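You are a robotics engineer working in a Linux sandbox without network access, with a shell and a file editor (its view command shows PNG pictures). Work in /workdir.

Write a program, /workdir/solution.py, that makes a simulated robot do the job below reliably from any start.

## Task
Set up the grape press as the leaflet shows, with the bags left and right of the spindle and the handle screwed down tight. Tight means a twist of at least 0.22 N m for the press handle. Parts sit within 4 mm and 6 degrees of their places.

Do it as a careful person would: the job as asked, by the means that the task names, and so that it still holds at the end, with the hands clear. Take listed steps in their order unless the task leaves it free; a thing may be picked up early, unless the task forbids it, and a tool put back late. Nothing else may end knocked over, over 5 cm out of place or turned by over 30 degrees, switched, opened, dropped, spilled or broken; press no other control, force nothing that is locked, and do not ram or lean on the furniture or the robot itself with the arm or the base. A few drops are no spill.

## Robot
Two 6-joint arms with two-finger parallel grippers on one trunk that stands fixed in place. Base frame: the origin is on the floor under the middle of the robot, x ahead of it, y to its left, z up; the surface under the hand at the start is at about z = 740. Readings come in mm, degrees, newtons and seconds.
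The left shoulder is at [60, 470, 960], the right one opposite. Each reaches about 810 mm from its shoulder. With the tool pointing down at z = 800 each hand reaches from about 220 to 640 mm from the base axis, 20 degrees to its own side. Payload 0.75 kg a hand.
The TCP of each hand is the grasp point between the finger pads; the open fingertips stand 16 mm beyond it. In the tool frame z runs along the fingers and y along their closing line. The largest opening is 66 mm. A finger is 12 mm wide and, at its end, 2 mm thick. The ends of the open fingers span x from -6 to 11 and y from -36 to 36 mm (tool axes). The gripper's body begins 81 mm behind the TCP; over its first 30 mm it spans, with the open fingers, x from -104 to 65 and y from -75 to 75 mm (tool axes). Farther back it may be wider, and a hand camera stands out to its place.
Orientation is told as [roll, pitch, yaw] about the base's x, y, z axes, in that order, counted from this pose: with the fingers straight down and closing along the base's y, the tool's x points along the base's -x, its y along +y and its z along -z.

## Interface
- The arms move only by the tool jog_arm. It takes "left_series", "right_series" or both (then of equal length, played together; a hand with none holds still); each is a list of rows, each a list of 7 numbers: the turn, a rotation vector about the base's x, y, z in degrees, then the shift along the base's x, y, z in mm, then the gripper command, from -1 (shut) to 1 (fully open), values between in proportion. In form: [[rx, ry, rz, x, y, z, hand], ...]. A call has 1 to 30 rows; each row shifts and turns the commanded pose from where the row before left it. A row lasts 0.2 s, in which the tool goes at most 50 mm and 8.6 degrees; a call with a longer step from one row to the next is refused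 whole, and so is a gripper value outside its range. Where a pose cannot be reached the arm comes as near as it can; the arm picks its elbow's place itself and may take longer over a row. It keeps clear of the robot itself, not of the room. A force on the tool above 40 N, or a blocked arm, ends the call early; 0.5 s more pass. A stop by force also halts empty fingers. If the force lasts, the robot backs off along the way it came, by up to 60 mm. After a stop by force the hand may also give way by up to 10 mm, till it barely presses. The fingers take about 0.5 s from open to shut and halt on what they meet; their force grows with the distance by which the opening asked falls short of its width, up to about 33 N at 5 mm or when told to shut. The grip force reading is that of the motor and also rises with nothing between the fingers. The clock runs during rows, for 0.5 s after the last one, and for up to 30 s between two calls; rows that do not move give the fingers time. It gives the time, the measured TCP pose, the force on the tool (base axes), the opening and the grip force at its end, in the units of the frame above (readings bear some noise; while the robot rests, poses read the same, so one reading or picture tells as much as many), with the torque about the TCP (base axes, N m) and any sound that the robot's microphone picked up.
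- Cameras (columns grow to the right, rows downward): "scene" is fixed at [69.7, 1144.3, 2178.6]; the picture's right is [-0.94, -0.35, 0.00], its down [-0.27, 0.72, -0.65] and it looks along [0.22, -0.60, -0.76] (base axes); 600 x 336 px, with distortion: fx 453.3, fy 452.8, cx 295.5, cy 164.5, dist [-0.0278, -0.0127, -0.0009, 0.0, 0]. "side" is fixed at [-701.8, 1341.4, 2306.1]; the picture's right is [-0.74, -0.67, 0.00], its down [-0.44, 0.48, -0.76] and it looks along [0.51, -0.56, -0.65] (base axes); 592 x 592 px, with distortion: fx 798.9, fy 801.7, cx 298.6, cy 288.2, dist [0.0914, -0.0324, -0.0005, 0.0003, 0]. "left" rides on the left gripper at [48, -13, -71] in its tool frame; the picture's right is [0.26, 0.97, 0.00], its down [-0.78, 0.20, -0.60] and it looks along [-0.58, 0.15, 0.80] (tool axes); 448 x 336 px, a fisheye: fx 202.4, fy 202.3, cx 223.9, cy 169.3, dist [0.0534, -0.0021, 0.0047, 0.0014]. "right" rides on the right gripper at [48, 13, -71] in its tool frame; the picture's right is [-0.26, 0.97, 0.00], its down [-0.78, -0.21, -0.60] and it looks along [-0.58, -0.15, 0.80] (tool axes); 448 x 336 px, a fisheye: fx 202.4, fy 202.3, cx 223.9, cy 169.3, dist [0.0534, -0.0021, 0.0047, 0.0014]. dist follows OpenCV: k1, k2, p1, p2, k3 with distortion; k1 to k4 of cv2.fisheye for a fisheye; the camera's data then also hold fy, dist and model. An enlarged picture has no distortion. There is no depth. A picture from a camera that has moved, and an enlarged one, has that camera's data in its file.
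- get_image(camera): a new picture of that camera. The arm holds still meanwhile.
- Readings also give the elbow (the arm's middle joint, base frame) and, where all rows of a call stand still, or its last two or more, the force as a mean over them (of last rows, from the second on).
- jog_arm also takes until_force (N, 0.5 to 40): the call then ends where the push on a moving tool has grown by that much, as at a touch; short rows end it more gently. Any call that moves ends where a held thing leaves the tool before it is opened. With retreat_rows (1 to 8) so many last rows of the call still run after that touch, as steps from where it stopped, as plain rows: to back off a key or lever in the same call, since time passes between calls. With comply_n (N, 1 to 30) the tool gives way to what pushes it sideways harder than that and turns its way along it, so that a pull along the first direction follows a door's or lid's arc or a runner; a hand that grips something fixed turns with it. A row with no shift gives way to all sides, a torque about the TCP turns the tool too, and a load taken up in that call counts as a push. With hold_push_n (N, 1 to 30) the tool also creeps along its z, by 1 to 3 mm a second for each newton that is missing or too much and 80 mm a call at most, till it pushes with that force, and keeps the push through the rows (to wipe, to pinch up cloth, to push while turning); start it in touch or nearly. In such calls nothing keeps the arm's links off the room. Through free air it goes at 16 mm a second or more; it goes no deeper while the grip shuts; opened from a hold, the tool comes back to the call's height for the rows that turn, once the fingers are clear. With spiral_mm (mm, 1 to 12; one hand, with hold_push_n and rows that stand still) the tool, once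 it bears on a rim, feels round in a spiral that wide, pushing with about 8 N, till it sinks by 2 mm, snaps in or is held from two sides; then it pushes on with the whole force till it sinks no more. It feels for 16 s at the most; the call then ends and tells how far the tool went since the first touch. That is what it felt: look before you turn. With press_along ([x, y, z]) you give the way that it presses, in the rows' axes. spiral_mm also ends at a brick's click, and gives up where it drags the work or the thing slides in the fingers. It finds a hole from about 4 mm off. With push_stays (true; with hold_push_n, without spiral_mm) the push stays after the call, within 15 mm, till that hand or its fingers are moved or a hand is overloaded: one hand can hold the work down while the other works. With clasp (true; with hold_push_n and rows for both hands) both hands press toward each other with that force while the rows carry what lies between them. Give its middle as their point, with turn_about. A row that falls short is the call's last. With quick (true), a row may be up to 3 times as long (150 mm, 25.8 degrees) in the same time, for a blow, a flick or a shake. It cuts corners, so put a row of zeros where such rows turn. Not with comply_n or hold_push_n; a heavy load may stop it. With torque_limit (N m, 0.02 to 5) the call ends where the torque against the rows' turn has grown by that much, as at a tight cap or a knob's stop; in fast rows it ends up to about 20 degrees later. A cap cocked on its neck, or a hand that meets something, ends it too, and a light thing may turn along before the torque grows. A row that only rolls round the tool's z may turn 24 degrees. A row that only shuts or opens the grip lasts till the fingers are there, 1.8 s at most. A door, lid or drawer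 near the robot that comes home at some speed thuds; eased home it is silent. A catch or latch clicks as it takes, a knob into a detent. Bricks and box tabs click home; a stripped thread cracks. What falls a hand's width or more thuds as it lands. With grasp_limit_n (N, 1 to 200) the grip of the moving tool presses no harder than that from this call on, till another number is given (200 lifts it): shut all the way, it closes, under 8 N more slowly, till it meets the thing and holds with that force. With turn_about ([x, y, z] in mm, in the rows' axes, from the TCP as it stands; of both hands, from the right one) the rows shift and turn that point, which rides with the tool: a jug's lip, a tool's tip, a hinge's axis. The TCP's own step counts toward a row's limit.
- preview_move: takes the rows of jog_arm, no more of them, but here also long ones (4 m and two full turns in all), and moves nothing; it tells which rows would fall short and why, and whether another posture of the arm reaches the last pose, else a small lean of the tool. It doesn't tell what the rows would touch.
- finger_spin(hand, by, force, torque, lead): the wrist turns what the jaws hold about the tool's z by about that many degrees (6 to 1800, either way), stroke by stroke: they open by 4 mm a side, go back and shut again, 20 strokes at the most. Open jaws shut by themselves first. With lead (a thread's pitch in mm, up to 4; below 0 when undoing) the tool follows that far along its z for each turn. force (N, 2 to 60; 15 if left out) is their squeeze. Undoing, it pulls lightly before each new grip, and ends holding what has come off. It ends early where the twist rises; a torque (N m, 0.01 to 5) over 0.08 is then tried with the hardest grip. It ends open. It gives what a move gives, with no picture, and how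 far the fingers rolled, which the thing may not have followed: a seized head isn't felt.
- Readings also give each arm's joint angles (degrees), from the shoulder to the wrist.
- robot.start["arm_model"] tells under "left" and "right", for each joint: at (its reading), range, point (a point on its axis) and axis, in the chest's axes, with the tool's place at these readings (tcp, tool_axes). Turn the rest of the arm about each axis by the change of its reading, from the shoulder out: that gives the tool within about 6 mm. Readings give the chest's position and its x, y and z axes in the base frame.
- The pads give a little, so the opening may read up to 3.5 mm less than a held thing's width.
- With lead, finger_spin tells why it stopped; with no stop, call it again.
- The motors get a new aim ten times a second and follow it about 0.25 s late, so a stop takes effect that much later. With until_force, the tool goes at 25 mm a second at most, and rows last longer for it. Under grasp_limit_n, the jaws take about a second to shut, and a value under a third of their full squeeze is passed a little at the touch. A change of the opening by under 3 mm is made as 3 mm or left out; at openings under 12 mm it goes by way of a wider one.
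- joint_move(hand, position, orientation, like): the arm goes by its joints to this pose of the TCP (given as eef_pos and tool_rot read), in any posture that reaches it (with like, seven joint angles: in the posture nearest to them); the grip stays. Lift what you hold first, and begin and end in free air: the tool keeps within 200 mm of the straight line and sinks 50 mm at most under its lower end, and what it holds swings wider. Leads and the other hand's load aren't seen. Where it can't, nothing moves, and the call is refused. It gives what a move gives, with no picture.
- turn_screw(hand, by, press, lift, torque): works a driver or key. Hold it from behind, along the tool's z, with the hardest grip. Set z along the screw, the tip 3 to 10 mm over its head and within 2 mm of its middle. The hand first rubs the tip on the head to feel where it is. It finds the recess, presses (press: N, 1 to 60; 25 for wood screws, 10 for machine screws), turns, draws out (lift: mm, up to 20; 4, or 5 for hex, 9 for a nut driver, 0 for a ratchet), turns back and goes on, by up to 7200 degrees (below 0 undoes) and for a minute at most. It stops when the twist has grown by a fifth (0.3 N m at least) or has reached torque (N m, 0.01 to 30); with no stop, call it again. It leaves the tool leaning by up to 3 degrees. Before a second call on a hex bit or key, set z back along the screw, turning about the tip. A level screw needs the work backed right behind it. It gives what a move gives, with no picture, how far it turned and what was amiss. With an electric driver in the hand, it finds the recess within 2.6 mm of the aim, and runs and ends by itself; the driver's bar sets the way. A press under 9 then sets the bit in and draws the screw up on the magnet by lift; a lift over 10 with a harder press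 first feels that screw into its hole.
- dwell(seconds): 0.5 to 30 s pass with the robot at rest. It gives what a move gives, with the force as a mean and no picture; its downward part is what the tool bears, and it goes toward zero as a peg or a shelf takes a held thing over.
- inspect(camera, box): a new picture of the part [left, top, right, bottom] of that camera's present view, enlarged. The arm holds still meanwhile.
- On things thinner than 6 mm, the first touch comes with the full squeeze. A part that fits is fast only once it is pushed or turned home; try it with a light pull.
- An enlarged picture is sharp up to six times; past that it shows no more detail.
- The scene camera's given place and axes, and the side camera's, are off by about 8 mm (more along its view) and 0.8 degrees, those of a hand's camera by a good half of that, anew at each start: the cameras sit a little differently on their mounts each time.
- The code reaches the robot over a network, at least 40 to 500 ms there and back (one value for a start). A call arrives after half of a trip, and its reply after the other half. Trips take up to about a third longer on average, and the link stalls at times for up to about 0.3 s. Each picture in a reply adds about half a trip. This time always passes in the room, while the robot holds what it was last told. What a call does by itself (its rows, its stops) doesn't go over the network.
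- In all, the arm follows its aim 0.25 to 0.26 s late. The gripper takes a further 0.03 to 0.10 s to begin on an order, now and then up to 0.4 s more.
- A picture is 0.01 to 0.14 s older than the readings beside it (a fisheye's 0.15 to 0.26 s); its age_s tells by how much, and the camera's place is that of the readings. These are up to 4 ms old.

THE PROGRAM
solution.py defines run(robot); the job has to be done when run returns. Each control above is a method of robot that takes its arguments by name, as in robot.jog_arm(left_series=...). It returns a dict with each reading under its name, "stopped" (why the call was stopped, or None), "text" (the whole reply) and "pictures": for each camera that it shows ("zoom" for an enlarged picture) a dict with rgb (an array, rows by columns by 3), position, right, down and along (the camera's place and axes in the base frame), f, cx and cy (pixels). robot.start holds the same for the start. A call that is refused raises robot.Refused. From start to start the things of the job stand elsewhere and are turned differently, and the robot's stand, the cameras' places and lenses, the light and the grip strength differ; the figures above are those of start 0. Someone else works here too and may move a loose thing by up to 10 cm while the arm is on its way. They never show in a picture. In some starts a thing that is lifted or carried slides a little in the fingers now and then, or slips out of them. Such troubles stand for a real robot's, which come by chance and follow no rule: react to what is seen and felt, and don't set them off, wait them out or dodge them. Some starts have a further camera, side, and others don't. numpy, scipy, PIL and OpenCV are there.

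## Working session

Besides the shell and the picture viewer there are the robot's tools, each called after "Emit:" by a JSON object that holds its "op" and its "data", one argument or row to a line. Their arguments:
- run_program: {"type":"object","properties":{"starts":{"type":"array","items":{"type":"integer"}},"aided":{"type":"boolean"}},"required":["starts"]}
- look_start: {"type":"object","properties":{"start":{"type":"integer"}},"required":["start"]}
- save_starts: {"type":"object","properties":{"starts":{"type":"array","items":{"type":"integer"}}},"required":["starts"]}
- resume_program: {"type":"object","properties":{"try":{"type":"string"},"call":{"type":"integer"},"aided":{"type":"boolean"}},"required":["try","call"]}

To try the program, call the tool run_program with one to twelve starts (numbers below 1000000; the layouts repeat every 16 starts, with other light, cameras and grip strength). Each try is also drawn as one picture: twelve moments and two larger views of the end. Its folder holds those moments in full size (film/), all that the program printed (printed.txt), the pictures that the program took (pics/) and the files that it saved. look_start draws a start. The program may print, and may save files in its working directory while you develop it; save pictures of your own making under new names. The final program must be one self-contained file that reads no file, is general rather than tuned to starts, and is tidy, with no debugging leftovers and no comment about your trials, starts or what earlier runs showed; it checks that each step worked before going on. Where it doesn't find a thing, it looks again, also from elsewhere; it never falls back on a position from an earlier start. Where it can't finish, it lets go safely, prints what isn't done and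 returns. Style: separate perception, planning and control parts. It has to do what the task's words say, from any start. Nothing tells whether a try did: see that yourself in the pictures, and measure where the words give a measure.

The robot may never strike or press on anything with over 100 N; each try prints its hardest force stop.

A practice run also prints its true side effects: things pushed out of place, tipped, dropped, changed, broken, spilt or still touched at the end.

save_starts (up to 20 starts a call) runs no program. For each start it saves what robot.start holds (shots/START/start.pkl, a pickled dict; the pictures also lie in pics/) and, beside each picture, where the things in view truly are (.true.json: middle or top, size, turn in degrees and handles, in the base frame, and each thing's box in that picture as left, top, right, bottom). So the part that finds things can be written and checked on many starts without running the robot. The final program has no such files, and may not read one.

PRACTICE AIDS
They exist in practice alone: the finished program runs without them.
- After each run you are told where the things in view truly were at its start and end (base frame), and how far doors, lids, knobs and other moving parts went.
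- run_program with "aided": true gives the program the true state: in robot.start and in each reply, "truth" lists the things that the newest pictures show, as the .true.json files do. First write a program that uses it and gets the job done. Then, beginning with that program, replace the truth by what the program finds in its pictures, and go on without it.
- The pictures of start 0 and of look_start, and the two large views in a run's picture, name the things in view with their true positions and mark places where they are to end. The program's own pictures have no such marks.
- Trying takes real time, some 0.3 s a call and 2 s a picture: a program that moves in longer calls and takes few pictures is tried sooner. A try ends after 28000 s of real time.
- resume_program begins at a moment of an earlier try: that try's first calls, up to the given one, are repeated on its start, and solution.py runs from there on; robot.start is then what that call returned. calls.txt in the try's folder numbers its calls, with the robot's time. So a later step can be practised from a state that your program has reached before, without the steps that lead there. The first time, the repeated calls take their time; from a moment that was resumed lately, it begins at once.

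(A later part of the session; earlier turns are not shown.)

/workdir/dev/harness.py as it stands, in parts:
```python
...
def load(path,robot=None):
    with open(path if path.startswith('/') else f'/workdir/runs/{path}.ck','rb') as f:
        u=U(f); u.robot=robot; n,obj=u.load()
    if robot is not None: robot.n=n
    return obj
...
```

```bash
cd /workdir; cat src/60_control.py src/70_workcell.py
```

```text
# ======================================================================================
# Control
# ======================================================================================

LOG = []  # DEV
CHECKPOINT = lambda name, thing: None  # DEV
class Trouble(Exception):
    """A step did not go as planned."""


class GiveUp(Exception):
    """The job cannot be finished."""


class Blocked(Trouble):
    """A hand does not get to where it was sent."""


def reported_tool(reply, hand):
    pose = shift(*reply[hand + "_eef_pos"])
    pose[:3, :3] = Rotation.from_euler("xyz", reply[hand + "_tool_rot"], degrees=True).as_matrix()
    return pose @ TOOL_DOWN


def reported_camera(picture):
    pose = shift(*picture["position"])
    axes = np.array([picture["right"], picture["down"], picture["along"]]).T
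    pose[:3, :3] = Rotation.from_matrix(axes).as_matrix()
    return pose


class Arm:
    """One arm with its gripper and camera. Poses and joint angles are true ones, not readings."""
    # The soft joints come to rest off their aim: by their weight, and by friction against the last motion.
    DROOP, DROOP_PER_LOAD = np.array([0, -0.33, 0, 0, 0, 0]), np.array([0, 0.16, 0.19, 0.2, 0, 0])
    LAG, LAG_PER_LOAD = np.array([0.07, 0.28, 0.35, 0.15, 0.17, 0.08]), np.array([0, 0.055, 0, 0, 0, 0])
    DEAD_BAND = np.array([0.06, 0.3, 0.25, 0.15, 0.15, 0.2])
    GIVE = 0.19  # degrees per N m

    def __init__(self, robot, hand):
        self.robot, self.hand, self.lens = robot, hand, robot.start["pictures"][hand]
        self.model = ArmModel(hand, inverse(reported_tool(robot.start, hand)) @ reported_camera(self.lens))
        self.take_readings(robot.start)
        self.aim = reported_tool(robot.start, hand)  # the commanded pose, as the robot has it
        self.grip, self.interrupted = 1.0, False
        self.trim, self.direction = np.zeros(6), np.zeros(6)
        self.load, self.held_width = None, 0.0  # the Thing in the hand, with its pose in the tool frame

    def take_readings(self, reply):
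        """Joint readings, made finer by the reported tool pose."""
        coarse, back = np.delete(reply[self.hand + "_joint angles"], 2), inverse(reported_tool(reply, self.hand))

        def residuals(joints):
            miss = back @ tool_pose(self.hand, joints)
            return np.r_[(joints - coarse) / 0.04, miss[:3, 3] / 0.1, rotation_vector(miss) / 0.07]

        self.readings = robust_fit(residuals, coarse, 0, 1, iterations=1)
        self.opening, self.force, self.moment = (reply[f"{self.hand}_{name}"] for name in ("grip_width", "force", "moment"))

    def joints(self):
        return self.model.true_joints(self.readings)

    def pose(self):
        return tool_pose(self.hand, self.joints())

    def load_pose(self):
        return self.pose() @ self.load.pose

    def solids(self):
        return arm_solids(self.hand, self.joints(), self.opening)

    def balls(self, joints=None):
        load = [np.append(self.load.middle(), self.load.kind.radius)] if self.load else np.empty((0, 4))
        return arm_balls(self.hand, self.joints() if joints is None else joints, load)

    def row_to(self, aim):
        """Rows that take the commanded pose to a new aim."""
        step = np.r_[rotation_vector(aim @ inverse(self.aim)), aim[:3, 3] - self.aim[:3, 3]]
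        count = int(max(np.linalg.norm(step[:3]) / 8.4, np.linalg.norm(step[3:]) / 49)) + 1
        self.aim = aim
        return [[*map(float, step / count), self.grip]] * count

    def play(self, rows):
        for first in range(0, len(rows), 30):
            reply = self.robot.jog_arm(**{self.hand + "_series": rows[first:first + 30]})
            self.take_readings(reply)
            if reply["stopped"]:
                self.aim, self.interrupted = reported_tool(reply, self.hand), True
                raise Trouble(f"the {self.hand} arm stopped: {reply['stopped']}")

    def synchronise(self, rise):
        """Rise, then give the robot an absolute aim, from which later rows count."""
        self.play(self.row_to(shift(z=rise) @ self.aim))
        angles = Rotation.from_matrix((self.aim @ TOOL_DOWN)[:3, :3]).as_euler("xyz", degrees=True)
        try:
            self.take_readings(self.robot.joint_move(
                hand=self.hand, position=self.aim[:3, 3].tolist(), orientation=angles.tolist(),
                like=np.insert(self.readings, 2, 0).tolist()))
        except self.robot.Refused as refusal:
            print(f"The {self.hand} arm goes on from its reckoned aim: {refusal}")
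        self.interrupted = False

    def rows_through(self, postures, extra=0.0, still_shoulder=False):
        """One row for each posture, aimed so that the soft joints end up there."""
        rows, last = [], self.joints()
        shoulder = solve_joints(self.hand, self.aim)[1]
        for joints in postures:
            moving = np.abs(joints - last) > self.DEAD_BAND
            self.direction = np.where(moving, np.sign(joints - last), self.direction)
            last = np.where(moving, joints, last)
            torques = gravity_torques(self.hand, joints)
            ahead = self.direction * (self.LAG + self.LAG_PER_LOAD * np.abs(torques))
            aim = self.model.readings(joints) + ahead - self.DROOP - self.DROOP_PER_LOAD * torques + self.trim + extra
            aim[1:3] = shoulder if still_shoulder else min(aim[1], JOINT_HIGH[1] + 0.9), max(aim[2], 15.0)
            rows += self.row_to(tool_pose(self.hand, aim))
        return rows

    def paced(self, corners, pace):
        """Postures along the corners, about pace mm apart, with gentle ends."""
        corners = np.array(corners)
        legs = np.diff(corners, axis=0)
        travel = np.linalg.norm(np.diff(tool_pose(self.hand, corners)[:, :3, 3], axis=0), axis=1)
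        marks = np.r_[0, np.cumsum(np.maximum(travel, 7 * np.abs(legs).max(1)) + 1e-6)]
        share = np.linspace(0, 1, int(1.3 * marks[-1] / pace) + 2)[1:]
        share = 0.4 * share + 0.3 * (1 - np.cos(np.pi * share))
        return [np.array([np.interp(s * marks[-1], marks, column) for column in corners.T]) for s in share]

    def follow(self, route):
        up, across, down = route
        postures = self.paced(up, 18) if len(up) > 1 else []
        for leg in zip(across, across[1:]):
            postures += self.paced(leg, 40)
        postures += self.paced(down, 18) if len(down) > 1 else []
        self.trim *= 0.5
        self.play(self.rows_through(postures + postures[-1:]))

    def without_shoulder(self, pose, point):
        """A posture that takes a point of the tool to its aim by the less sticky joints alone, or None."""
        def residuals(others):
            tool = tool_pose(self.hand, np.insert(others, 1, now[1]))
            return np.r_[(apply(tool, point) - apply(pose, point)) / 0.25, rotation_vector(tool @ inverse(pose))]

        now, exact = self.joints(), solve_joints(self.hand, pose)
        others = robust_fit(residuals, np.delete(exact, 1), 0, 1, iterations=2)
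        good = abs(exact[1] - now[1]) < 1.2 and np.linalg.norm(residuals(others)) < 0.8 and others[1] > JOINT_LOW[2] - 4
        return np.insert(others, 1, now[1]) if good else None

    def glide(self, pose, point=PAD, pace=8.0, push=0.0, toward=-UP):
        """Go straight to a pose nearby, pressing the point on with so many newtons. Returns the joints' shortfall."""
        start = self.pose()
        step = np.r_[rotation_vector(pose @ inverse(start)), pose[:3, 3] - start[:3, 3]]
        count = int(max(np.linalg.norm(step[3:]), 4 * np.linalg.norm(step[:3])) / pace) + 1
        poses = [shift(*start[:3, 3]) @ screw(step * (i + 1) / count) @ shift(*-start[:3, 3]) @ start for i in range(count)]
        postures = list(solve_joints(self.hand, np.array(poses), JOINT_LOW[2] - 4))
        fine = self.without_shoulder(pose, point)
        if fine is not None:
            postures = list(np.linspace(self.joints(), fine, count + 1)[1:])
        pressing = joint_torques(self.hand, arm_frames(self.hand, postures[-1]), [(5, push, apply(pose, point))], toward)
        self.play(self.rows_through(postures + postures[-1:], self.GIVE * pressing, fine is not None))
        LOG.append(dict(hand=self.hand, fine=fine is not None, want=postures[-1], got=self.joints(), start=solve_joints(self.hand, start), readings=self.readings, aim=solve_joints(self.hand, self.aim), trim=self.trim.copy(), direction=self.direction.copy(), push=push, n=self.robot.n, miss=self.miss(pose, point), step=step, force=self.force, moment=self.moment, load=self.load and self.load.kind.name))  # DEV
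        return (postures[-1] - self.joints()) * [1, fine is None, 1, 1, 1, 1]

    def miss(self, pose, point):
        """How far a point of the tool frame is from where the pose would put it."""
        return apply(self.pose(), point) - apply(pose, point)

    def settle(self, pose, point, tolerance, rise_tolerance=3.0, tries=4):
        """Glide and trim until a point of the tool frame is within the tolerances, sideways and in height."""
        for attempt in range(tries + 3):
            shortfall, miss = self.glide(pose, point), self.miss(pose, point)
            size, aside = np.linalg.norm(miss), np.hypot(*miss[:2])
            if abs(miss[2]) > 5: print('      far', attempt, miss.round(1), shortfall.round(2), self.direction, self.trim.round(2), self.force)  # DEV
            if miss[2] > rise_tolerance and self.force[2] > 16:
                break
            self.trim = np.clip(self.trim + (min(0.7, 5 / size) if size > 2.5 else 0.4) * shortfall, -2, 2)
            if aside < tolerance and abs(miss[2]) < rise_tolerance:
                return
            if attempt + 1 >= tries and aside < tolerance + 4 and abs(miss[2]) < rise_tolerance + 3:
                return
        self.trim = np.zeros(6)
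        self.rise(1)
        raise Blocked(f"the {self.hand} hand is held up by something")

    def hold_load_at(self, pose, tolerance, rise_tolerance=3.0, tries=4):
        self.settle(pose @ inverse(self.load.pose), self.load.pose[:3, 3], tolerance, rise_tolerance, tries)

    def trace(self, poses):
        """Pass through the poses, one to a row."""
        postures = list(solve_joints(self.hand, np.array(poses), JOINT_LOW[2] - 4))
        self.play(self.rows_through(postures + postures[-1:]))

    def rise(self, height):
        self.glide(shift(z=height) @ self.pose())

    def open_to(self, opening):
        self.grip = float(np.clip(2 * opening / MAX_OPENING - 1, -1, 1))
        self.play(self.row_to(self.aim) * 3)

    def blank_view(self, joints=None):
        """What the camera's geometry is at a posture, without taking a picture."""
        return View(self.lens, self.model.camera(self.joints() if joints is None else joints))

    def picture(self, points=None, border=0.1, wait=True):
        """The camera's whole view, or the part of it round the points, enlarged."""
        if wait:
            self.take_readings(self.robot.dwell(seconds=0.5))
        view = self.blank_view()
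        if points is None:
            return View(self.robot.get_image(camera=self.hand)["pictures"][self.hand], view.pose)
        pixels = np.clip(view.project(points), 0, view.size)
        middle, half = (pixels.min(0) + pixels.max(0)) / 2, max((0.5 + border) * np.ptp(pixels, axis=0).max(), 35)
        corners = np.r_[np.maximum(middle - half, 0), np.minimum(middle + half, view.size)]
        return View(self.robot.inspect(camera=self.hand, box=[int(c) for c in corners])["pictures"]["zoom"], view.pose)


class Workcell:
    """Both arms and what is known of the table."""

    def __init__(self, robot):
        self.arms = {hand: Arm(robot, hand) for hand in HANDS}
        self.things = [Thing(STAND, shift(z=TABLE_Z)), Thing(UNSEEN, shift(z=TABLE_Z))]
        self.base = None

    @property
    def models(self):
        return {hand: arm.model for hand, arm in self.arms.items()}

    def space(self, arm, other_joints=None):
        other = self.arms[OTHER[arm.hand]]
        things = self.things if self.base is None else self.things + [Thing(MOVED, self.base)]
        return Space(arm.model, things, other.balls(other_joints), arm.opening, arm.load)

    def travel(self, arm, goal, later=()):
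        """Go to a posture; the other arm makes way for it, and for the postures that come later."""
        space = self.space(arm)
        route = space.route(arm.joints(), goal) if space.apart(np.array([goal, *later])).min() > 20 else None
        if route is None:
            self.park(self.arms[OTHER[arm.hand]])
            route = self.space(arm).route(arm.joints(), goal)
        if route is None:
            raise Trouble(f"the {arm.hand} arm finds no free way")
        arm.follow(route)

    def park(self, arm):
        if np.abs(arm.joints() - PARKED).max() < 5:
            return
        route = self.space(arm).route(arm.joints(), PARKED)
        if route is None:
            raise Trouble(f"the {arm.hand} arm finds no free way back")
        arm.follow(route)

    def screens(self, but=()):
        """All solids that may hide something."""
        owners = [thing for thing in self.things if len(thing.kind.edges)] + list(self.arms.values())
        solids = [solid for owner in owners if owner not in but for solid in owner.solids()]
        for arm in self.arms.values():
            if arm.load and arm.load not in but and arm not in but:
                solids += Thing(arm.load.kind, arm.load_pose()).solids()
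        return solids

    def wake(self):
        """Bring both arms from wherever they stand to their own sides."""
        for arm in self.arms.values():
            arm.synchronise(max(15.0, TABLE_Z + 320 - arm.aim[2, 3]))
        for arm in sorted(self.arms.values(), key=lambda arm: MIRROR[arm.hand] * arm.aim[1, 3]):
            self.park(arm)

    def free_looks(self, arm, target, distances, margin, elevations=range(15, 90, 10)):
        postures = look_postures(arm.model, target, distances, elevations)
        postures = postures[np.random.default_rng(0).permutation(len(postures))[:900]]
        return postures[self.space(arm).free(postures, margin)]

    def sight_base(self, arm, rough):
        """Measure the base from where the arm is. While the arm's errors are unknown, find it first."""
        pose, spread = self.base, [0.7, 0.7, 0.7, 4, 4, 4]
        if rough:
            middle = find_base(arm.picture())
            if middle is None:
                return None
            pose, spread = shift(middle[0], middle[1], TABLE_Z), [3.5, 3.5, 4.5, 9, 9, 10]
        view = arm.picture(apply(pose, BASE.solids[0].corners), border=0.12)
        view.screens = arm.solids()
        fits = [fit_pose(BASE, pose, [view], spread, pose @ shift(z=SOCKET_TOP))]
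        while fits[-1].share < 0.7 and len(fits) < 4:
            pose = max(fits, key=lambda fit: fit.share).pose
            fits.append(fit_pose(BASE, pose, [view], [3, 3, 3, 4, 4, 7], pose @ shift(z=SOCKET_TOP)))
        fit = max(fits, key=lambda fit: fit.share)
        return Sighting(arm.hand, arm.readings, view, fit) if fit.share > 0.55 and fit.count > 150 else None

    def learn(self, sightings):
        start = shift(535, 0, TABLE_Z) if self.base is None else self.base
        models, self.base = calibrate(self.models, start, sightings)
        for hand, arm in self.arms.items():
            arm.model = models[hand]

    def calibrate_arms(self):
        """Look at the base from many postures, to learn where it is and how each arm misreads."""
        sightings = []
        for hand, arm in self.arms.items():
            target = np.array([535, -50, TABLE_Z + 50]) if self.base is None else apply(self.base, [0, 0, 50])
            postures = self.free_looks(arm, target, [420], 60, [45, 55, 65])
            for posture in spread_postures(postures, 6):
                self.travel(arm, posture)
                sightings += filter(None, [self.sight_base(arm, rough=True)])
                if any(sighting.hand == hand for sighting in sightings):
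                    break
            else:
                raise Trouble("the base is not to be seen")
            self.learn(sightings)
            self.things[1:] = [Thing(CLUTTER, self.base), Thing(BASE, self.base), Thing(LEAFLET, self.base)]
            postures = self.free_looks(arm, apply(self.base, [0, 0, 50]), [240, 300, 380], 50, range(25, 80, 10))
            for posture in spread_postures(postures, 12):
                self.travel(arm, posture)
                sightings += filter(None, [self.sight_base(arm, sum(s.hand == hand for s in sightings) < 4)])
                self.learn(sightings)
            if sum(sighting.hand == hand for sighting in sightings) < 6:
                raise Trouble(f"the {hand} camera does not see the base well")
            self.park(arm)
        self.things[1:] = [Thing(CLUTTER, self.base), Thing(BASE, self.base), Thing(LEAFLET, self.base)]

    def overlook(self, arm, target, distances, turn_away=0):
        """A wide picture of a place, from as steeply above as the arm can manage."""
        postures = self.free_looks(arm, target, distances, 30, range(35, 95, 10))
        if not len(postures):
            return None
        steepness = -unit(target - arm.model.camera(postures)[:, :3, 3])[:, 2]
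        order = np.argsort(np.abs(postures - arm.joints()).max(1) / 600 - steepness)
        self.travel(arm, postures[order[min(turn_away, len(order) - 1)]])
        view = arm.picture()
        view.screens = [solid for any_arm in self.arms.values() for solid in any_arm.solids()]
        return view

    def overlook_table(self, turn_away=0):
        views = []
        for hand, arm in self.arms.items():
            for x, y in ((-110, 420), (110, 420), (110, 200), (-110, 200), (-190, 30)):
                views.append(self.overlook(arm, apply(self.base, [x, -MIRROR[hand] * y, 0]), [340, 400], turn_away))
            self.park(arm)
        return [view for view in views if view]

    def others(self, thing):
        return [other for other in self.things if other is not thing]

    def loose(self, kind):
        return [thing for thing in self.things if thing.kind is kind and not thing.in_place]

    def survey(self):
        """Find all the parts on the table; look again from other postures while any is missing."""
        wanted = {FULL_RACK: 1, BAG: 2, HOOP: 1, BOARD: 1, SPACER: 2, WASHER: 1, HANDLE: 1}
        views, middle = [], self.base[:2, 3]
        for turn_away in (0, 12, 40):
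            views += self.overlook_table(turn_away)
            found = [Thing(BASE, self.base)]
            for kind, count in wanted.items():
                screens = [solid for thing in found for solid in thing.solids()]
                fits = spot(kind, [view.behind(screens) for view in views], middle - [310, 650], middle + [290, 650], count)
                found += [Thing(kind, fit.pose) for fit in fits]
            if len(found) == 1 + sum(wanted.values()):
                break
        else:
            missing = [kind.name for kind, count in wanted.items() if sum(thing.kind is kind for thing in found) < count]
            raise Trouble("not found: " + ", ".join(missing))
        rack = found.pop(1).pose
        self.things = [Thing(STAND, shift(z=TABLE_Z)), Thing(LEAFLET, self.base), Thing(RACK, rack), *found]
        self.things += [Thing(STAVE, rack @ slot) for slot in RACK_SLOTS]

    def find_again(self, thing):
        """Look for a part round where it was last, from several sides, and then all over the table."""
        screens = self.screens(but=[thing, *self.arms.values()])
        last, views = thing.middle(), []

        def search(middle, reach):
            seen = [view.behind(screens) for view in views]
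            fit = best_fit(thing.kind, thing.pose, seen, [0.4, 0.4, 3, 3, 3, 1.5], widenings=[1])
            fits = [fit] if fit.share > 0.65 else spot(thing.kind, seen, middle[:2] - reach, middle[:2] + reach)
            if fits:
                log('again', thing.kind.name, fits[0], thing.pose)  # DEV
                thing.pose, thing.lost = fits[0].pose, False
            return bool(fits)

        nearer, farther = sorted(self.arms.values(), key=lambda arm: np.linalg.norm(SHOULDER[arm.hand] - last))
        for arm, turn_away in ((nearer, 0), (nearer, 25), (farther, 0)):
            self.park(self.arms[OTHER[arm.hand]])
            views += filter(None, [self.overlook(arm, last, [280, 350], turn_away)])
            if views and search(last, 180):
                return
        self.park(farther)
        views += self.overlook_table()
        if not search(self.base[:3, 3], np.array([310, 650])):
            raise GiveUp(f"the {thing.kind.name} is not to be found standing on the table")
```

```bash
cd /workdir; cat src/75_handling.py src/77_winding.py src/80_task.py
```

```text
def raised(arm, pose, height=0.0):
    return solve_joints(arm.hand, shift(z=height) @ pose, JOINT_LOW[2])


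def reachable_height(arm, pose, low, high):
    """The greatest height over a tool pose, between two, that is well within reach."""
    heights = np.linspace(low, high, 20)
    within = arm.model.room(solve_joints(arm.hand, np.array([shift(z=height) @ pose for height in heights]))) > 1
    return heights[within].max(initial=low)


def clearing_height(points, things, margin):
    """How far the points have to rise to pass over the things with a margin."""
    return max(0.0, Relief(things).depth(points, margin) + margin)


SETTLED = [0.7, 1.2, 0.7, 1, 1, 1]  # how far a load may have moved in the hand since it was last measured


class Handler:
    """Picks parts up and sets them down."""

    def __init__(self, cell):
        self.cell = cell

    def close_up(self, arm, thing, spread):
        """Measure a standing part with the camera of the hand that is over it. Returns the correction."""
        view = arm.picture(apply(thing.pose, thing.kind.corners), border=0.2)
        view.screens = self.cell.screens(but=[thing])
        fit = best_fit(thing.kind, thing.pose, [view], spread, widenings=(1, 2))
        log('close', thing.kind.name, fit, thing.pose)  # DEV
        if fit.share < 0.5:
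            raise Trouble(f"the {thing.kind.name} is not where it was")
        correction, thing.pose = np.linalg.norm(fit.pose[:3, 3] - thing.pose[:3, 3]), fit.pose
        return correction

    def grip(self, thing, option):
        """Shut a hand on a part where it lies. Returns the arm and the part's pose in its tool frame."""
        cell, arm, grasp = self.cell, self.cell.arms[option.hand], option.grasp
        twist, opening = inverse(thing.pose) @ option.part_pose, min(grasp.width + thing.kind.pick_gap, MAX_OPENING)

        def tool(height):
            return shift(z=height) @ thing.pose @ twist @ grasp.pose

        arm.open_to(opening)
        hover = clearing_height(apply(tool(0), GRIPPER[arm.hand].points(opening)), cell.things, 12)
        cell.travel(arm, raised(arm, tool(hover + 15)), [raised(arm, tool(0))])
        self.close_up(arm, thing, [0.4, 0.4, 3, 4, 4, 1.5])
        arm.settle(tool(hover - 6), PAD, 2.0)
        if self.close_up(arm, thing, [0.4, 0.4, 2, 2, 2, 1]) > 2:
            arm.settle(tool(hover - 6), PAD, 2.0)
        arm.settle(tool(6), PAD, 1.2)
        arm.settle(tool(0), PAD, 1.2, 1.5, tries=3)
        print('   at grasp', arm.miss(tool(0), PAD).round(1))  # DEV
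        arm.open_to(0)
        print('   shut', arm.opening, 'for', round(grasp.width, 1), arm.miss(tool(0), PAD).round(1))  # DEV
        askew = angle_between(twist[:3, 2], UP) > 1
        if not grasp.width - 7 < arm.opening < grasp.width + (9 if askew else 4):
            arm.open_to(opening)
            raise Trouble(f"the fingers did not shut on the {thing.kind.name}")
        held = inverse(arm.pose()) @ thing.pose @ twist
        held[1, 3] = inverse(grasp.pose)[1, 3]
        return arm, held

    def pick(self, thing, option):
        thing.lost = True
        arm, held = self.grip(thing, option)
        self.cell.things.remove(thing)
        arm.load, arm.held_width = Thing(thing.kind, held), arm.opening
        arm.rise(30)

    def post_watcher(self, arm, poses):
        """Put the other hand's camera where it sees how the load, at the last of these poses, swivels in the fingers."""
        cell, watcher, kind = self.cell, self.cell.arms[OTHER[arm.hand]], arm.load.kind
        postures = [raised(arm, pose @ inverse(arm.load.pose)) for pose in poses]
        middle = apply(poses[-1], kind.middle)
        looks = look_postures(watcher.model, middle, [210, 280, 350], range(15, 60, 10))
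        looks = np.vstack([watcher.joints(), looks[np.random.default_rng(0).permutation(len(looks))[:600]]])
        free = cell.space(watcher, postures[0]).free(looks, 30)
        for posture in postures[1:]:
            free &= cell.space(watcher, posture).apart(looks) > 30
        looks = looks[free][:60]
        if not len(looks):
            cell.park(watcher)
            return None
        own, closing = arm.model.camera(postures[-1])[:3, 3], tool_pose(arm.hand, postures[-1])[:3, 1]
        screens = cell.screens(but=cell.arms.values()) + arm_solids(arm.hand, postures[-1], arm.opening)
        points = apply(poses[-1], kind.points)
        merits = []
        for joints in looks:
            view = watcher.blank_view(joints)
            seen = view.frames(view.project(points), 25)
            seen &= ~hidden(view.eye, points, screens + GRIPPER[watcher.hand].solids(tool_pose(watcher.hand, joints), watcher.opening), 0)
            sight = view.eye - middle
            across = np.sin(np.radians(angle_between(sight, own - middle))) * abs(unit(sight) @ closing)
            merits.append(np.sqrt(seen.mean()) * (0.15 + across) * 400 / (250 + np.linalg.norm(sight))
                          + 0.08 * np.allclose(joints, watcher.joints()))
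        best = looks[np.argmax(merits)]
        if not np.allclose(best, watcher.joints()):
            cell.travel(watcher, best)
        return watcher

    def anchored_view(self, arm, points, but=()):
        """An enlarged picture whose camera pose is corrected by what that camera sees of the base."""
        cell = self.cell
        whole = arm.picture(apply(cell.base, BASE.corners), border=0.02)
        view = arm.picture(points, wait=False)
        whole.screens = view.screens = cell.screens(but=cell.loose(BASE))
        fit = fit_pose(BASE, cell.base, [whole, view], [0.15, 0.15, 0.15, 1.2, 1.2, 1.2], shift(*points.mean(0)))
        log('anchor', arm.hand, fit, cell.base)  # DEV
        view.doubt = np.full(3, 1.2)
        if fit.share > 0.5 and fit.count > 25:
            view.pose, view.doubt = cell.base @ inverse(fit.pose) @ view.pose, np.hypot(1.5 * fit.doubt[3:], 0.25)
        view.screens = cell.screens(but=[*but, *(arm.load for arm in cell.arms.values())])
        return view

    def measure_load(self, arm, watcher, near, spread):
        """Find how the part lies in the hand, in pictures that also show the pose it is near."""
        kind = arm.load.kind
        points = np.vstack([apply(pose, kind.corners) for pose in (arm.load_pose(), near)])
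        views = [self.anchored_view(eye, points) for eye in (arm, watcher) if eye]
        fit = best_fit(kind, arm.load_pose(), views, spread, arm.pose() @ shift(*PAD))
        log('held', kind.name, fit, arm.load_pose())  # DEV
        if fit.share < 0.4:
            fit = best_fit(kind, arm.load_pose(), views, [8, 14, 5, 6, 4, 6], arm.pose() @ shift(*PAD), (1, 1, 2))
        if fit.share < 0.4:
            raise Trouble(f"the {kind.name} is not seen in the hand")
        slide = inverse(arm.load_pose()) @ fit.pose
        arm.load.pose = inverse(arm.pose()) @ fit.pose
        if angle_between(slide[:3, 2], UP) > 8 or np.linalg.norm(apply(slide, kind.middle) - kind.middle) > 11:
            raise Trouble(f"the {kind.name} has slid in the fingers")

    def peck(self, arm, mouth, deep):
        """Press the load lightly toward a pose at a mouth. Tells whether it sank that deep."""
        sunk = -1.0
        trail = [(arm.load_pose()[:3, 3] - mouth[:3, 3]).round(1)]  # DEV
        for push in (0, 3, 6, 6, 6):
            arm.glide(shift(z=-max(sunk + 2, 1)) @ mouth @ inverse(arm.load.pose), arm.load.pose[:3, 3], push=push)
            before, sunk = sunk, mouth[2, 3] - arm.load_pose()[2, 3]
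            trail.append((arm.load_pose()[:3, 3] - mouth[:3, 3]).round(1))  # DEV
            if sunk > deep or (push == 6 and sunk < max(1.5, before + 0.4)):
                break
        print('   peck', 'IN ' if sunk > deep else 'out', *trail)  # DEV
        return sunk > deep

    def enter(self, arm, watcher, place, target, deep):
        """Peck at a mouth until the load has sunk into it. Returns the target, moved to where it went in."""
        search, mouth = MouthSearch(), shift(z=place.mouth) @ target
        for attempt in range(24):
            if attempt % 3 == 0:
                self.measure_load(arm, watcher, shift(z=-10) @ mouth, SETTLED)
            aim = shift(*search.best_spot()) @ mouth
            arm.hold_load_at(shift(z=3.5) @ aim, 0.7, 2.0, tries=3)
            entered = self.peck(arm, aim, deep)
            landing = arm.load_pose()[:2, 3] - mouth[:2, 3]
            if entered:
                return shift(*landing) @ target
            search.missed_at(landing)
            arm.glide(shift(z=4.5) @ aim @ inverse(arm.load.pose), arm.load.pose[:3, 3])
        raise Trouble(f"the {place.kind.name} does not go in")

    def lower(self, arm, target, height, tolerance):
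        """Take the load straight down to a height over a pose, in short steps."""
        start = arm.load_pose()[2, 3] - target[2, 3]
        for level in np.linspace(start, height, int(max(start - height, 0) / 22) + 2)[1:]:
            arm.hold_load_at(shift(z=level) @ target, tolerance, 4.0, tries=2)
            print('   down', round(level), (arm.load_pose()[:3, 3] - target[:3, 3]).round(1))  # DEV

    def approach(self, arm, place, target):
        """Take the load to just over a place's mouth. Returns the hand that watches."""
        cell, entry = self.cell, place.detour @ target
        tool = entry @ inverse(arm.load.pose)
        points = np.vstack([apply(entry, place.kind.points), apply(tool, GRIPPER[arm.hand].points(arm.opening))])
        hover = max(clearing_height(points, cell.things, 10), place.mouth + 10)
        watcher = self.post_watcher(arm, [target, shift(z=hover + 15) @ entry, shift(z=place.mouth + 10) @ target])
        cell.travel(arm, raised(arm, tool, hover + 15))
        self.measure_load(arm, watcher, shift(z=hover - 20) @ entry, [2, 4, 2, 3, 2, 3])
        arm.hold_load_at(shift(z=reachable_height(arm, entry @ inverse(arm.load.pose), place.mouth + 10, hover)) @ entry, 1.5)
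        self.lower(arm, entry, place.mouth + 7, 1.5)
        return watcher

    def insert(self, arm, watcher, place, target, drop):
        """Put the load into a socket or onto the spindle, and take it down until it may be let go."""
        guided = self.enter(arm, watcher, place, target, min(4.5, place.mouth - drop - 2))
        try:
            self.lower(arm, guided, drop + 1, 3.0)
        except Blocked:
            if arm.load_pose()[2, 3] - target[2, 3] > place.kind.most_drop + 1:
                raise

    def stand(self, arm, watcher, place, target, drop):
        """Take the load down to a place that does not guide it."""
        if place.mouth:
            self.measure_load(arm, watcher, shift(z=place.mouth) @ target, SETTLED)
            arm.hold_load_at(shift(z=place.mouth + 7) @ target, 1.2)
            self.lower(arm, target, drop + 7, 1.2)
        self.measure_load(arm, watcher, target, SETTLED)
        arm.hold_load_at(shift(z=drop + 2) @ target, 0.9, 1.6, tries=8)

    def set_down(self, arm, place, option):
        """Take the load to a place and leave it there. Returns it as it lies."""
        target = option.part_pose
        watcher = self.approach(arm, place, target)
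        (self.insert if place.snug else self.stand)(arm, watcher, place, target, option.drop)
        print('   let go at', (arm.load_pose()[:3, 3] - target[:3, 3]).round(1))  # DEV
        thing = Thing(place.kind, target)
        arm.load, thing.lost = None, True
        self.cell.things.append(thing)
        self.release(arm, thing)
        self.check(thing, filter(None, (arm, watcher)), [0.7, 0.7, 1.5, 1.5, 1.5, 1.5])
        return thing

    def release(self, arm, thing):
        """Open the hand and draw it up until the fingers are above the part."""
        arm.open_to(arm.opening + 2 + thing.kind.release_gap)
        height = clearing_height(apply(arm.pose(), GRIPPER[arm.hand].points(arm.opening)), [thing], 10)
        arm.glide(shift(z=height) @ arm.pose(), pace=5)

    def check(self, thing, eyes, spread):
        """Measure, against the base, where a part has come to lie."""
        views = [self.anchored_view(eye, apply(thing.pose, thing.kind.corners), but=[thing]) for eye in eyes]
        fit = best_fit(thing.kind, thing.pose, views, spread)
        log('placed', thing.kind.name, fit, thing.pose)  # DEV
        if fit.share < 0.4:
            raise Trouble(f"the {thing.kind.name} is not where it was put")
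        thing.pose, thing.lost = fit.pose, False

    def recover(self):
        """Get the hands up into free air after trouble, and note a load that has gone."""
        for arm in self.cell.arms.values():
            arm.take_readings(arm.robot.dwell(seconds=1.0))
            if arm.load and arm.opening < arm.held_width - 6:
                fallen = Thing(arm.load.kind, arm.load_pose())
                fallen.pose[2, 3], fallen.lost = TABLE_Z, True
                self.cell.things.append(fallen)
                arm.load = None
            if arm.interrupted:
                arm.synchronise(35)
            arm.trim = np.zeros(6)


def log(what, name, fit, prior):  # DEV
    print('  ', what, name, 'share %.2f n %d' % (fit.share, fit.count), 'd', (fit.pose[:3, 3] - prior[:3, 3]).round(1), rotation_vector(fit.pose @ inverse(prior)).round(1), 'doubt', fit.doubt.round(1))  # DEV


class Winder:
    """Screws the handle down: half turns with a bar between the fingers, then short turns by the hub."""
    STRIDE, BACK = 7.0, 46.0  # degrees per row, and how far the fingers draw back between strokes
    TIGHT = 0.45  # N m as read, which includes up to 0.15 N m of the wrist's friction

    def __init__(self, handler, handle, seat):
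        self.handler, self.cell, self.handle, self.seat = handler, handler.cell, handle, seat
        self.crank = Crank(self.cell.models, self.cell.base)
        self.arm = self.cell.arms[self.crank.hand]

    def screwed(self, angle):
        """The handle's pose after so many more degrees."""
        return shift(z=-THREAD_PITCH * angle / 360) @ self.handle.pose @ turn(2, -angle)

    def angle_left(self):
        """Degrees to go until the handle meets the washer."""
        return 360 * (self.handle.pose[2, 3] - self.seat) / THREAD_PITCH

    def fork(self, sweep, back=0.0):
        level = self.screwed(sweep - self.crank.handle_sweep(self.handle.pose))[2, 3]
        return shift(z=0.25 * back) @ self.crank.tool(sweep, level, 0.85 * back)

    def sweeps(self, start, end):
        return np.linspace(start, end, int(abs(end - start) / self.STRIDE) + 2)[1:]

    def stroke(self, most):
        """Up to half a turn with the fork."""
        arm, crank, start = self.arm, self.crank, self.crank.handle_sweep(self.handle.pose)
        arm.settle(self.fork(start, 25), crank.FORK, 2.0, tries=2)
        arm.glide(self.fork(start), crank.FORK)
        arm.trace([self.fork(sweep) for sweep in self.sweeps(start, min(crank.LAST, start + most + 8))])
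        end = crank.sweep(arm.pose())
        expected = self.screwed(end - 8 - start)
        arm.trace([self.fork(end - 6, back) for back in (0, 0, 10, 22, 34, self.BACK)]
                  + [self.fork(sweep, self.BACK) for sweep in self.sweeps(end - 6, crank.handle_sweep(expected))])
        self.handle.pose = expected
        self.handler.check(self.handle, [arm], [0.7, 0.7, 8, 1, 1, 1.2])
        print('   handle z %.1f sweep %.0f yaw %.0f' % (self.handle.pose[2, 3], crank.handle_sweep(self.handle.pose), heading(self.handle.pose[:, 0])))  # DEV

    def run_down(self):
        """Crank until the handle is just over the washer."""
        arm, crank = self.arm, self.crank
        arm.open_to(crank.OPENING)
        later = [raised(arm, self.fork(sweep)) for sweep in self.sweeps(crank.FIRST, crank.LAST)]
        self.cell.travel(arm, raised(arm, self.fork(crank.handle_sweep(self.handle.pose), self.BACK + 10)), later)
        self.handler.check(self.handle, [arm], [0.7, 0.7, 8, 1, 1, 1.2])
        for _ in range(12):
            if self.angle_left() < 70:
                return
            self.stroke(self.angle_left() - 20)
        raise Trouble("the handle does not go down")

    def twist(self):
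        """Turn the handle a little by its hub, which leaves no side force on the press. Returns the twist it took."""
        option, angle = plan_twist(self.cell.models, self.handle, self.cell.others(self.handle))
        if option is None:
            raise GiveUp("no hand can take hold of the handle's hub")
        print('twist', option.hand, round(angle_between(option.grasp.pose[:3, 2], -UP)), angle, 'call', self.arm.robot.n)  # DEV
        arm, held = self.handler.grip(self.handle, option)
        grasp, turned, twist = inverse(self.handle.pose) @ arm.pose(), 0.0, 0.0
        while turned < angle and twist < self.TIGHT:
            turned = min(angle, turned + (8 if twist < 0.18 else 4))
            arm.trace([self.screwed(turned) @ grasp] * 3)
            twist = arm.moment[2]
            print('    turned %.0f got %.1f' % (turned, -rotation_vector(arm.pose() @ inverse(self.handle.pose @ grasp))[2]), arm.moment, arm.force, arm.miss(self.screwed(turned) @ grasp, PAD).round(1))  # DEV
        turned = -rotation_vector(arm.pose() @ inverse(self.handle.pose @ grasp))[2]
        arm.trace([self.screwed(turned) @ grasp])
        self.handle.pose = self.screwed(turned)
        self.handler.release(arm, self.handle)
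        return twist

    def tighten(self):
        """Returns the twist with which the handle ends."""
        if self.angle_left() > 70:
            self.run_down()
        for _ in range(14):
            twist = self.twist()
            if twist >= self.TIGHT:
                return twist
        raise Trouble("the handle does not get tight")


# ======================================================================================
# The task
# ======================================================================================

class Assembly:
    """Sets the press up, step by step."""

    def __init__(self, cell):
        self.cell, self.handler = cell, Handler(cell)
        self.done = []  # the things in their places, in the leaflet's order

    def take(self, place, rests, failures):
        """Have a part in a hand for a place. Returns the arm, the place or rest to go to, and how."""
        cell = self.cell
        for arm in cell.arms.values():
            if arm.load:
                plan = failures < 3 and plan_drop_off(arm, cell.things, [place]) or plan_drop_off(arm, cell.things, rests())
                if not plan:
                    raise GiveUp(f"there is nowhere to put the {place.kind.name}")
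                return (arm, *plan)
        for thing in cell.loose(place.kind):
            if thing.lost:
                cell.find_again(thing)
        carry = plan_carry(cell.models, cell.things, cell.loose(place.kind), place, rests)
        if carry is None:
            raise GiveUp(f"no hand can bring the {place.kind.name} to its place")
        print(place.kind.name, 'call', cell.arms['left'].robot.n, carry.pick.hand, 'tilt', round(angle_between(carry.pick.grasp.pose[:3, 2], -UP)), 'w', round(carry.pick.grasp.width), 'drop', round(carry.drop_off.drop), 'cost %.1f' % carry.cost, carry.place is place)  # DEV
        self.handler.pick(carry.thing, carry.pick)
        return cell.arms[carry.pick.hand], carry.place, carry.drop_off

    def install(self, place, rests):
        """Carry a part until one is seen to sit in the place."""
        failures, troubled = 0, False
        for _ in range(12):
            try:
                if troubled:
                    self.handler.recover()
                troubled = False
                arm, destination, option = self.take(place, rests, failures)
                thing = self.handler.set_down(arm, destination, option)
                if destination is not place:
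                    failures = 0
                    continue
                distance, angle = place.miss(thing.pose)
                print(f"The {place.kind.name} sits {distance:.1f} mm and {angle:.1f} degrees from its place.")
                if distance < 2.8 and angle < 4.5:
                    thing.in_place = True
                    return thing
            except Trouble as trouble:
                print(f"Trying again: {trouble}.")
                failures, troubled = failures + 1, True
        raise GiveUp(f"the {place.kind.name} does not get into its place")

    def rests(self, kind, later=()):
        """Where a part may be put down to be taken anew: a stave in a socket that is filled later."""
        if kind is STAVE:
            staves = [thing for thing in self.cell.things if thing.kind is STAVE]
            rack = next(thing for thing in self.cell.things if thing.kind is RACK)
            slots = [place for place in later if place.kind is STAVE]
            slots += [Place(STAVE, rack.pose @ slot, RACK_TOP - RACK_FLOOR) for slot in RACK_SLOTS]
            return [slot for slot in slots if all(slot.miss(stave.pose)[0] > 15 for stave in staves)]
        return table_rests(kind, self.cell.base, self.cell.things)

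    def screw_down(self, handle, washer):
        winder = Winder(self.handler, handle, washer.pose[2, 3] + WASHER.height)
        for _ in range(4):
            try:
                self.handler.recover()
                print(f"The handle is tight: it took a twist of {winder.tighten():.2f} N m.")
                return
            except Trouble as trouble:
                print(f"Trying again: {trouble}.")
        raise GiveUp("the handle is not screwed down tight")

    def build(self):
        places = leaflet_places(self.cell.base)
        for index, place in list(enumerate(places))[len(self.done):]:
            print('==', index)  # DEV
            self.done.append(self.install(place, lambda: self.rests(place.kind, places[index + 1:])))
            CHECKPOINT(f'done{index}', self)  # DEV
        self.screw_down(self.done[-1], self.done[-2])

    def withdraw(self):
        """Put down whatever a hand still holds, and take both arms out of the way."""
        cell = self.cell
        for arm in sorted(cell.arms.values(), key=lambda arm: not arm.load):
            for attempt in range(4):
                try:
                    if attempt:
                        self.handler.recover()
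                    plan = arm.load and plan_drop_off(arm, cell.things, table_rests(arm.load.kind, cell.base, cell.things))
                    if plan:
                        self.handler.set_down(arm, *plan)
                    cell.park(arm)
                    break
                except Trouble as trouble:
                    print(f"While withdrawing: {trouble}.")


def run(robot):
    cell = Workcell(robot)
    assembly = Assembly(cell)
    try:
        cell.wake()
        cell.calibrate_arms()
        cell.survey()
        CHECKPOINT('survey', assembly)  # DEV
        assembly.build()
        print("The press is set up.")
    except (Trouble, GiveUp, robot.Refused) as reason:
        print(f"Not done: {reason}.")
    assembly.withdraw()
```

```bash
cd /workdir; cat dev/exp.py; cat dev/build.py; cat dev/ed.py; cat dev/pr.sh; cat dev/plan_all.py; ls dev
```

```text
from lib import *
import lib, harness as H, traceback, time, os, re, sys, contextlib
def start_number(): return int(re.search(r'start(\d+)',os.getcwd()).group(1))
def truth(robot,word):
    print('   TRUTH',[(t['name'],t['centre'],t['yaw'],t.get('tilt')) for t in robot.truth or [] if word in t['name']])
@contextlib.contextmanager
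def session(robot,tail=3):
    """logs go to log.txt; only the last lines are printed"""
    out=sys.stdout; sys.stdout=open('log.txt','w',buffering=1)
    try: yield H.Proxy(robot)
    except Exception: traceback.print_exc(file=sys.stdout)
    finally:
        H.dump(); sys.stdout.close(); sys.stdout=out
        print(''.join(l[:160].rstrip()+'\n' for l in open('log.txt').readlines()[-tail:]))
def begin(robot):
    c=Workcell(robot); c.wake(); c.calibrate_arms(); print('base',c.base[:3,3].round(1)); c.survey(); H.save('survey',robot,c); return c
def parts(robot,c,indices):
    a=Assembly(c); places=leaflet_places(c.base)
    for i in indices:
        print('==',i)
        a.install(places[i],lambda:a.rests(places[i].kind,places[i+1:]))
        H.save(f'done{i}',robot,c)
    return a
def checkpoints(robot):
    lib.CHECKPOINT=lambda name,a: H.save(name,robot,a)
def full(robot):
    with session(robot) as robot:
        checkpoints(robot); lib.run(robot)
def resume(robot,path,fix=None):
    with session(robot) as robot:
        checkpoints(robot); a=H.load(path,robot)
        if isinstance(a,Workcell):
            c=a; a=Assembly(c); a.done=[t for t in c.things if t.in_place]
        if fix: fix(a)
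        try: a.build(); print('The press is set up.')
        except (Trouble,GiveUp) as e: print('Not done',e)
        a.withdraw()
import glob,sys
def source(): return ''.join(open(f).read() for f in sorted(glob.glob('/workdir/src/[0-9]*.py')))
if __name__=='__main__':
    open('/workdir/dev/lib.py','w').write(source())
    if 'final' in sys.argv: open('/workdir/solution.py','w').write(''.join(l for l in source().splitlines(True) if not l.rstrip().endswith('# DEV')))
def sub(path,a,b,n=1):
    path=path if path.startswith('/') else '/workdir/src/'+path
    s=open(path).read(); assert s.count(a)>=1,(path,a); open(path,'w').write(s.replace(a,b) if n==0 else s.replace(a,b,n))
def cut(path,a,b,new):
    """replace from the start of a up to (not including) b; b None = to the end"""
    path=path if path.startswith('/') else '/workdir/src/'+path
    s=open(path).read(); i=s.index(a); j=len(s) if b is None else s.index(b,i); open(path,'w').write(s[:i]+new+s[j:])
grep -v -e anchor -e '   down' -e 'at grasp' -e checkpoint /workdir/runs/$1/log.txt | sed 's/doubt.*//; s/  */ /g' | cut -c1-170
import sys; sys.path.insert(0,'/workdir/dev')
from vis import *; import harness as H
from offline import *
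c=H.load('011_start0/cal'); M=c.models
def elbow(o,z=0): return solve_joints(o.hand,shift(z=z)@o.tool())[2]
for s in [int(a) for a in sys.argv[1:]] or range(16):
    base,th=layout(s); out=[]; t0=time.time()
    places=leaflet_places(base)
    for i,place in enumerate(places):
        o=''; kind=place.kind
        rests=lambda:[p for p in places[i+1:] if p.kind is STAVE] if kind is STAVE else table_rests(kind,base,th)
        for _ in range(3):
            cand=[t for t in th if t.kind is kind and not t.in_place]
            cr=plan_carry(M,th,cand,place,rests)
            if not cr: o+='NONE'; t=cand[0]; break
            t=cr.thing; o+=f'{desc(cr.drop_off)}/{cr.cost:.1f}'.replace(' ','')+'e%.0f,%.0f'%(elbow(cr.pick),elbow(cr.drop_off,cr.place.mouth))
            if angle_between(cr.pick.part_pose[:3,2],UP)>1: o+='LEAN'
            if cr.place is place: break
            o+='>'; t.pose=cr.drop_off.part_pose
        t.pose=place.pose; t.in_place=True
        if 'NONE' in o or '>' in o or cr.cost>3: out.append(str(i)+kind.name[:2]+':'+o)
    tw=[]
    for yaw in range(0,180,30):
        t.pose=base@shift(z=197)@turn(2,yaw); op,a=plan_twist(M,t,[x for x in th if x is not t]); tw.append('%s%d/%d'%(op.hand[0],angle_between(op.grasp.pose[:3,2],-UP),a) if op else 'NONE')
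    print(s,BASES[s],round(time.time()-t0),' | '.join(out),' '.join(tw),flush=True)
__pycache__
basefit.py
build.py
calcam.py
cam.py
ctl.py
ed.py
edge.py
exp.py
geo1.pkl
geo1.py
harness.py
kcal.py
kcal2.py
kin.py
layouts.json
lib.py
look.py
mont.py
offline.py
plan_all.py
plot.py
pr.sh
shape.py
show.py
vis.py
```

```bash
cd /workdir; cat dev/harness.py dev/offline.py dev/vis.py dev/look.py; ls runs | tail -30; du -sh runs; df -h /workdir | tail -1
```

```text
"""dev only: logging robot proxy + checkpoints"""
import pickle, os, time, numpy as np
T={}; T0=time.time()
import lib
np.set_printoptions(suppress=True,linewidth=200)
class Proxy:
    def __init__(s,robot,n=0): s._r=robot; s.n=n; s.Refused=robot.Refused; s.start=robot.start; s.truth=robot.start.get('truth'); s.time=0
    def __getattr__(s,name):
        f=getattr(s._r,name)
        def call(**k):
            s.n+=1; t=time.time(); r=f(**k); T.setdefault(name,[]).append(time.time()-t)
            if r.get('truth'): s.truth=r['truth']
            s.time=r.get('time_s',s.time)
            snd=[(k,v) for k,v in r.items() if 'sound' in k and v]
            if snd: print('   SOUND',s.n,snd)
            if r.get('stopped'): print('   STOPPED',s.n,r['stopped'])
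            return r
        return call
class P(pickle.Pickler):
    def persistent_id(s,o):
        if isinstance(o,Proxy): return 'robot'
        if isinstance(o,lib.Kind): return [k for k,v in vars(lib).items() if v is o][0]
class U(pickle.Unpickler):
    def persistent_load(s,i): return s.robot if i=='robot' else getattr(lib,i)
def save(name,robot,obj):
    with open(name+'.ck','wb') as f: P(f).dump((robot.n,obj))
    print('checkpoint',name,'call',robot.n,'time',robot.time)
def load(path,robot=None):
    with open(path if path.startswith('/') else f'/workdir/runs/{path}.ck','rb') as f:
        u=U(f); u.robot=robot; n,obj=u.load()
    if robot is not None: robot.n=n
    return obj
VIEWS=[]
_pic=lib.Arm.picture
def flush(keep):
    while len(VIEWS)>keep:
        d=VIEWS.pop(0); v=lib.View({k:x for k,x in d['view'].picture.items()},d['view'].pose,d['view'].screens); v.doubt=d['view'].doubt
        v.rgb=v.picture['rgb']=None; v.screens=[(s.corners.astype(np.float32),p) for s,p in v.screens]; d['view']=v
        with open('views.pk','ab') as f: P(f).dump(d)
def picture(s,*a,**k):
    v=_pic(s,*a,**k); VIEWS.append(dict(n=s.robot.n,hand=s.hand,readings=s.readings.copy(),opening=s.opening,view=v)); flush(6); return v
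lib.Arm.picture=picture
def views(run,only=None):
    import glob,cv2
    out=[]; files=iter(sorted((p for p in glob.glob(f'/workdir/runs/{run}/pics/*.png') if '/000_' not in p),key=lambda p:int(os.path.basename(p).split('_')[0])))
    with open(f'/workdir/runs/{run}/views.pk','rb') as f:
        while f.peek(1):
            u=U(f); u.robot=None; d=u.load(); v=d['view']; name=next(files)
            if only is not None and d['n'] not in only: continue
            v.rgb=v.picture['rgb']=cv2.imread(name)[:,:,::-1].copy()
            v.screens=[(lib.Solid(c),p) for c,p in v.screens]; out.append(d)
    return out
lib.Arm.interrupted=False; lib.Thing.lost=False
def dump():
    import resource
    pickle.dump(lib.LOG,open('glides.pk','wb')); flush(0)
    print('wall',round(time.time()-T0),'cpu',round(time.process_time()),'MB',resource.getrusage(0).ru_maxrss//1024,{k:(len(v),round(sum(v))) for k,v in T.items()})
from lib import *
import json,time
L=json.load(open('/workdir/dev/layouts.json'))
BASES=[(510,50),(560,-50),(510,-50),(560,0),(560,-50),(560,-50),(560,0),(560,-100),(510,-100),(510,-150),(510,-50),(560,0),(510,-150),(510,-50),(510,50),(560,-100)]
KN={'stave':STAVE,'hoop':HOOP,'bag':BAG,'board':BOARD,'block':SPACER,'washer':WASHER,'handle':HANDLE}
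def truth_things(T):
    out=[]
    for t in T:
        k=KN.get(t['name'].split()[-1])
        if k: out.append(Thing(k,shift(t['centre'][0],t['centre'][1],t['foot_top_z'][0])@turn(2,t['yaw'])))
    return out
def layout(s):
    base=shift(*BASES[s%16],TABLE_Z); th=truth_things(L[str(s%16)]['things'])
    st=[t for t in th if t.kind is STAVE]; c=np.mean([t.pose[:3,3] for t in st],0)
    rack=shift(c[0],c[1],TABLE_Z)@turn(2,heading(st[0].pose[:3,0]))
    return base,[Thing(BASE,base),Thing(LEAFLET,base),Thing(RACK,rack)]+th
def desc(o): return '-' if o is None else '%s t%d w%d d%.0f c%.1f'%(o.hand[0].upper(),round(angle_between(o.grasp.pose[:3,2],-UP)),o.grasp.width,o.drop,o.cost)
def best(os,f=lambda o:True): return min([o for o in os if o and f(o)],key=lambda o:o.cost,default=None)
from lib import *
def overlay(view,items,scale=2,col=(0,255,0)):
    im=cv2.resize(view.rgb[:,:,::-1],None,fx=scale,fy=scale,interpolation=cv2.INTER_CUBIC)
    for kind,pose in items:
        t=Trace(view,kind,pose,np.eye(4)[None],2000)
        for u in np.round((t.pixels+.5)*scale-.5).astype(int): im[u[1],u[0]]=col; im[u[1]+1,u[0]]=col; im[u[1],u[0]+1]=col
    return im
def cam2view(c):
    P=np.eye(4); P[:3,:3]=c.R; P[:3,3]=c.p; return View(c.d,P)
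def pp(T): return str(np.round(T[:3,3],1))+str(np.round(rotation_vector(T),1))
"""look.py RUN calls(list) kindname x y z yaw : montage of views with an overlay"""
import sys; sys.path.insert(0,'/workdir/dev')
from vis import *; import harness as H; from mont import mont
import lib
run=sys.argv[1]; V=H.views(run,set(eval(sys.argv[2])))
items=[(getattr(lib,sys.argv[3]),shift(*map(float,sys.argv[4:7]))@turn(2,float(sys.argv[7])))] if len(sys.argv)>3 else []
for d in V: print(d['n'],d['hand'],d['readings'].round(),d['view'].doubt)
mont([overlay(d['view'],items,1) for d in V],'/workdir/view/a.png',3,420)
023_start9
024_start9
025_start16
025_start17
025_start18
025_start19
025_start20
025_start22
025_start23
025_start24
025_start27
025_start28
025_start30
025_start31
026_start9
027_start9
028_start32
028_start33
028_start35
028_start36
028_start38
028_start39
028_start40
028_start41
028_start43
028_start44
028_start46
028_start47
029_start44
030_start44
3.3G	runs
/dev/vda        252G  4.8G   77G   6% /
```

```bash
cd /workdir; ls runs/028_start39 | head -30; tail -5 runs/028_start39/calls.txt | cut -c1-300; cat runs/028_start33/printed.txt | tail; grep -c . runs/028_start*/calls.txt
```

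```text
calls.txt
done0.ck
done1.ck
done10.ck
done11.ck
done12.ck
done13.ck
done14.ck
done15.ck
done2.ck
done3.ck
done4.ck
done5.ck
done6.ck
done7.ck
done8.ck
done9.ck
film
film.png
glides.pk
log.txt
pics
printed.txt
solution.py
survey.ck
views.pk
1520 2735.7 s jog_arm
1521 2739.9 s jog_arm
1522 2743.1 s jog_arm
1523 2744.2 s jog_arm
1524 2749.0 s jog_arm
The handle is tight: it took a twist of 0.49 N m.
The press is set up.
wall 4050 cpu 152 MB 342 {'jog_arm': (862, 2775), 'joint_move': (2, 2), 'dwell': (252, 389), 'get_image': (19, 32), 'inspect': (379, 648)}

runs/028_start32/calls.txt:340
runs/028_start33/calls.txt:1514
runs/028_start35/calls.txt:293
runs/028_start36/calls.txt:1291
runs/028_start38/calls.txt:1394
runs/028_start39/calls.txt:1524
runs/028_start40/calls.txt:1182
runs/028_start41/calls.txt:1215
runs/028_start43/calls.txt:1236
runs/028_start44/calls.txt:1330
runs/028_start46/calls.txt:331
runs/028_start47/calls.txt:1368
```

```bash
cd /workdir; cut -c1-420 runs/029_start44/printed.txt | head -12; echo; cut -c1-300 runs/030_start44/printed.txt | head -8; python3 -c "
import json
T=json.load(open('dev/layouts.json'))
print(T['6'].keys()); print([(t['name'],t['centre']) for t in T['6']['things'] if 'stave' not in t['name']])"; ls shots | head -30
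```

```text
wall 29 cpu 1 MB 98 {'jog_arm': (9, 25), 'joint_move': (2, 2), 'preview_move': (3, 2)}


wall 28 cpu 1 MB 99 {'jog_arm': (4, 10), 'joint_move': (2, 1), 'preview_move': (34, 17)}

dict_keys(['base', 'things'])
[('iron hoop', [696.0, -322.0, 751.0]), ('grape bag', [526.0, -248.0, 775.0]), ('grape bag', [637.0, -156.0, 775.0]), ('pressing board', [482.0, -430.0, 755.0]), ('spacer block', [541.0, 442.0, 752.0]), ('spacer block', [759.0, 335.0, 752.0]), ('thrust washer', [657.0, 191.0, 744.0]), ('press handle', [382.0, -64.0, 753.0])]
0
1
10
11
12
13
14
15
2
3
4
5
6
7
8
9
```

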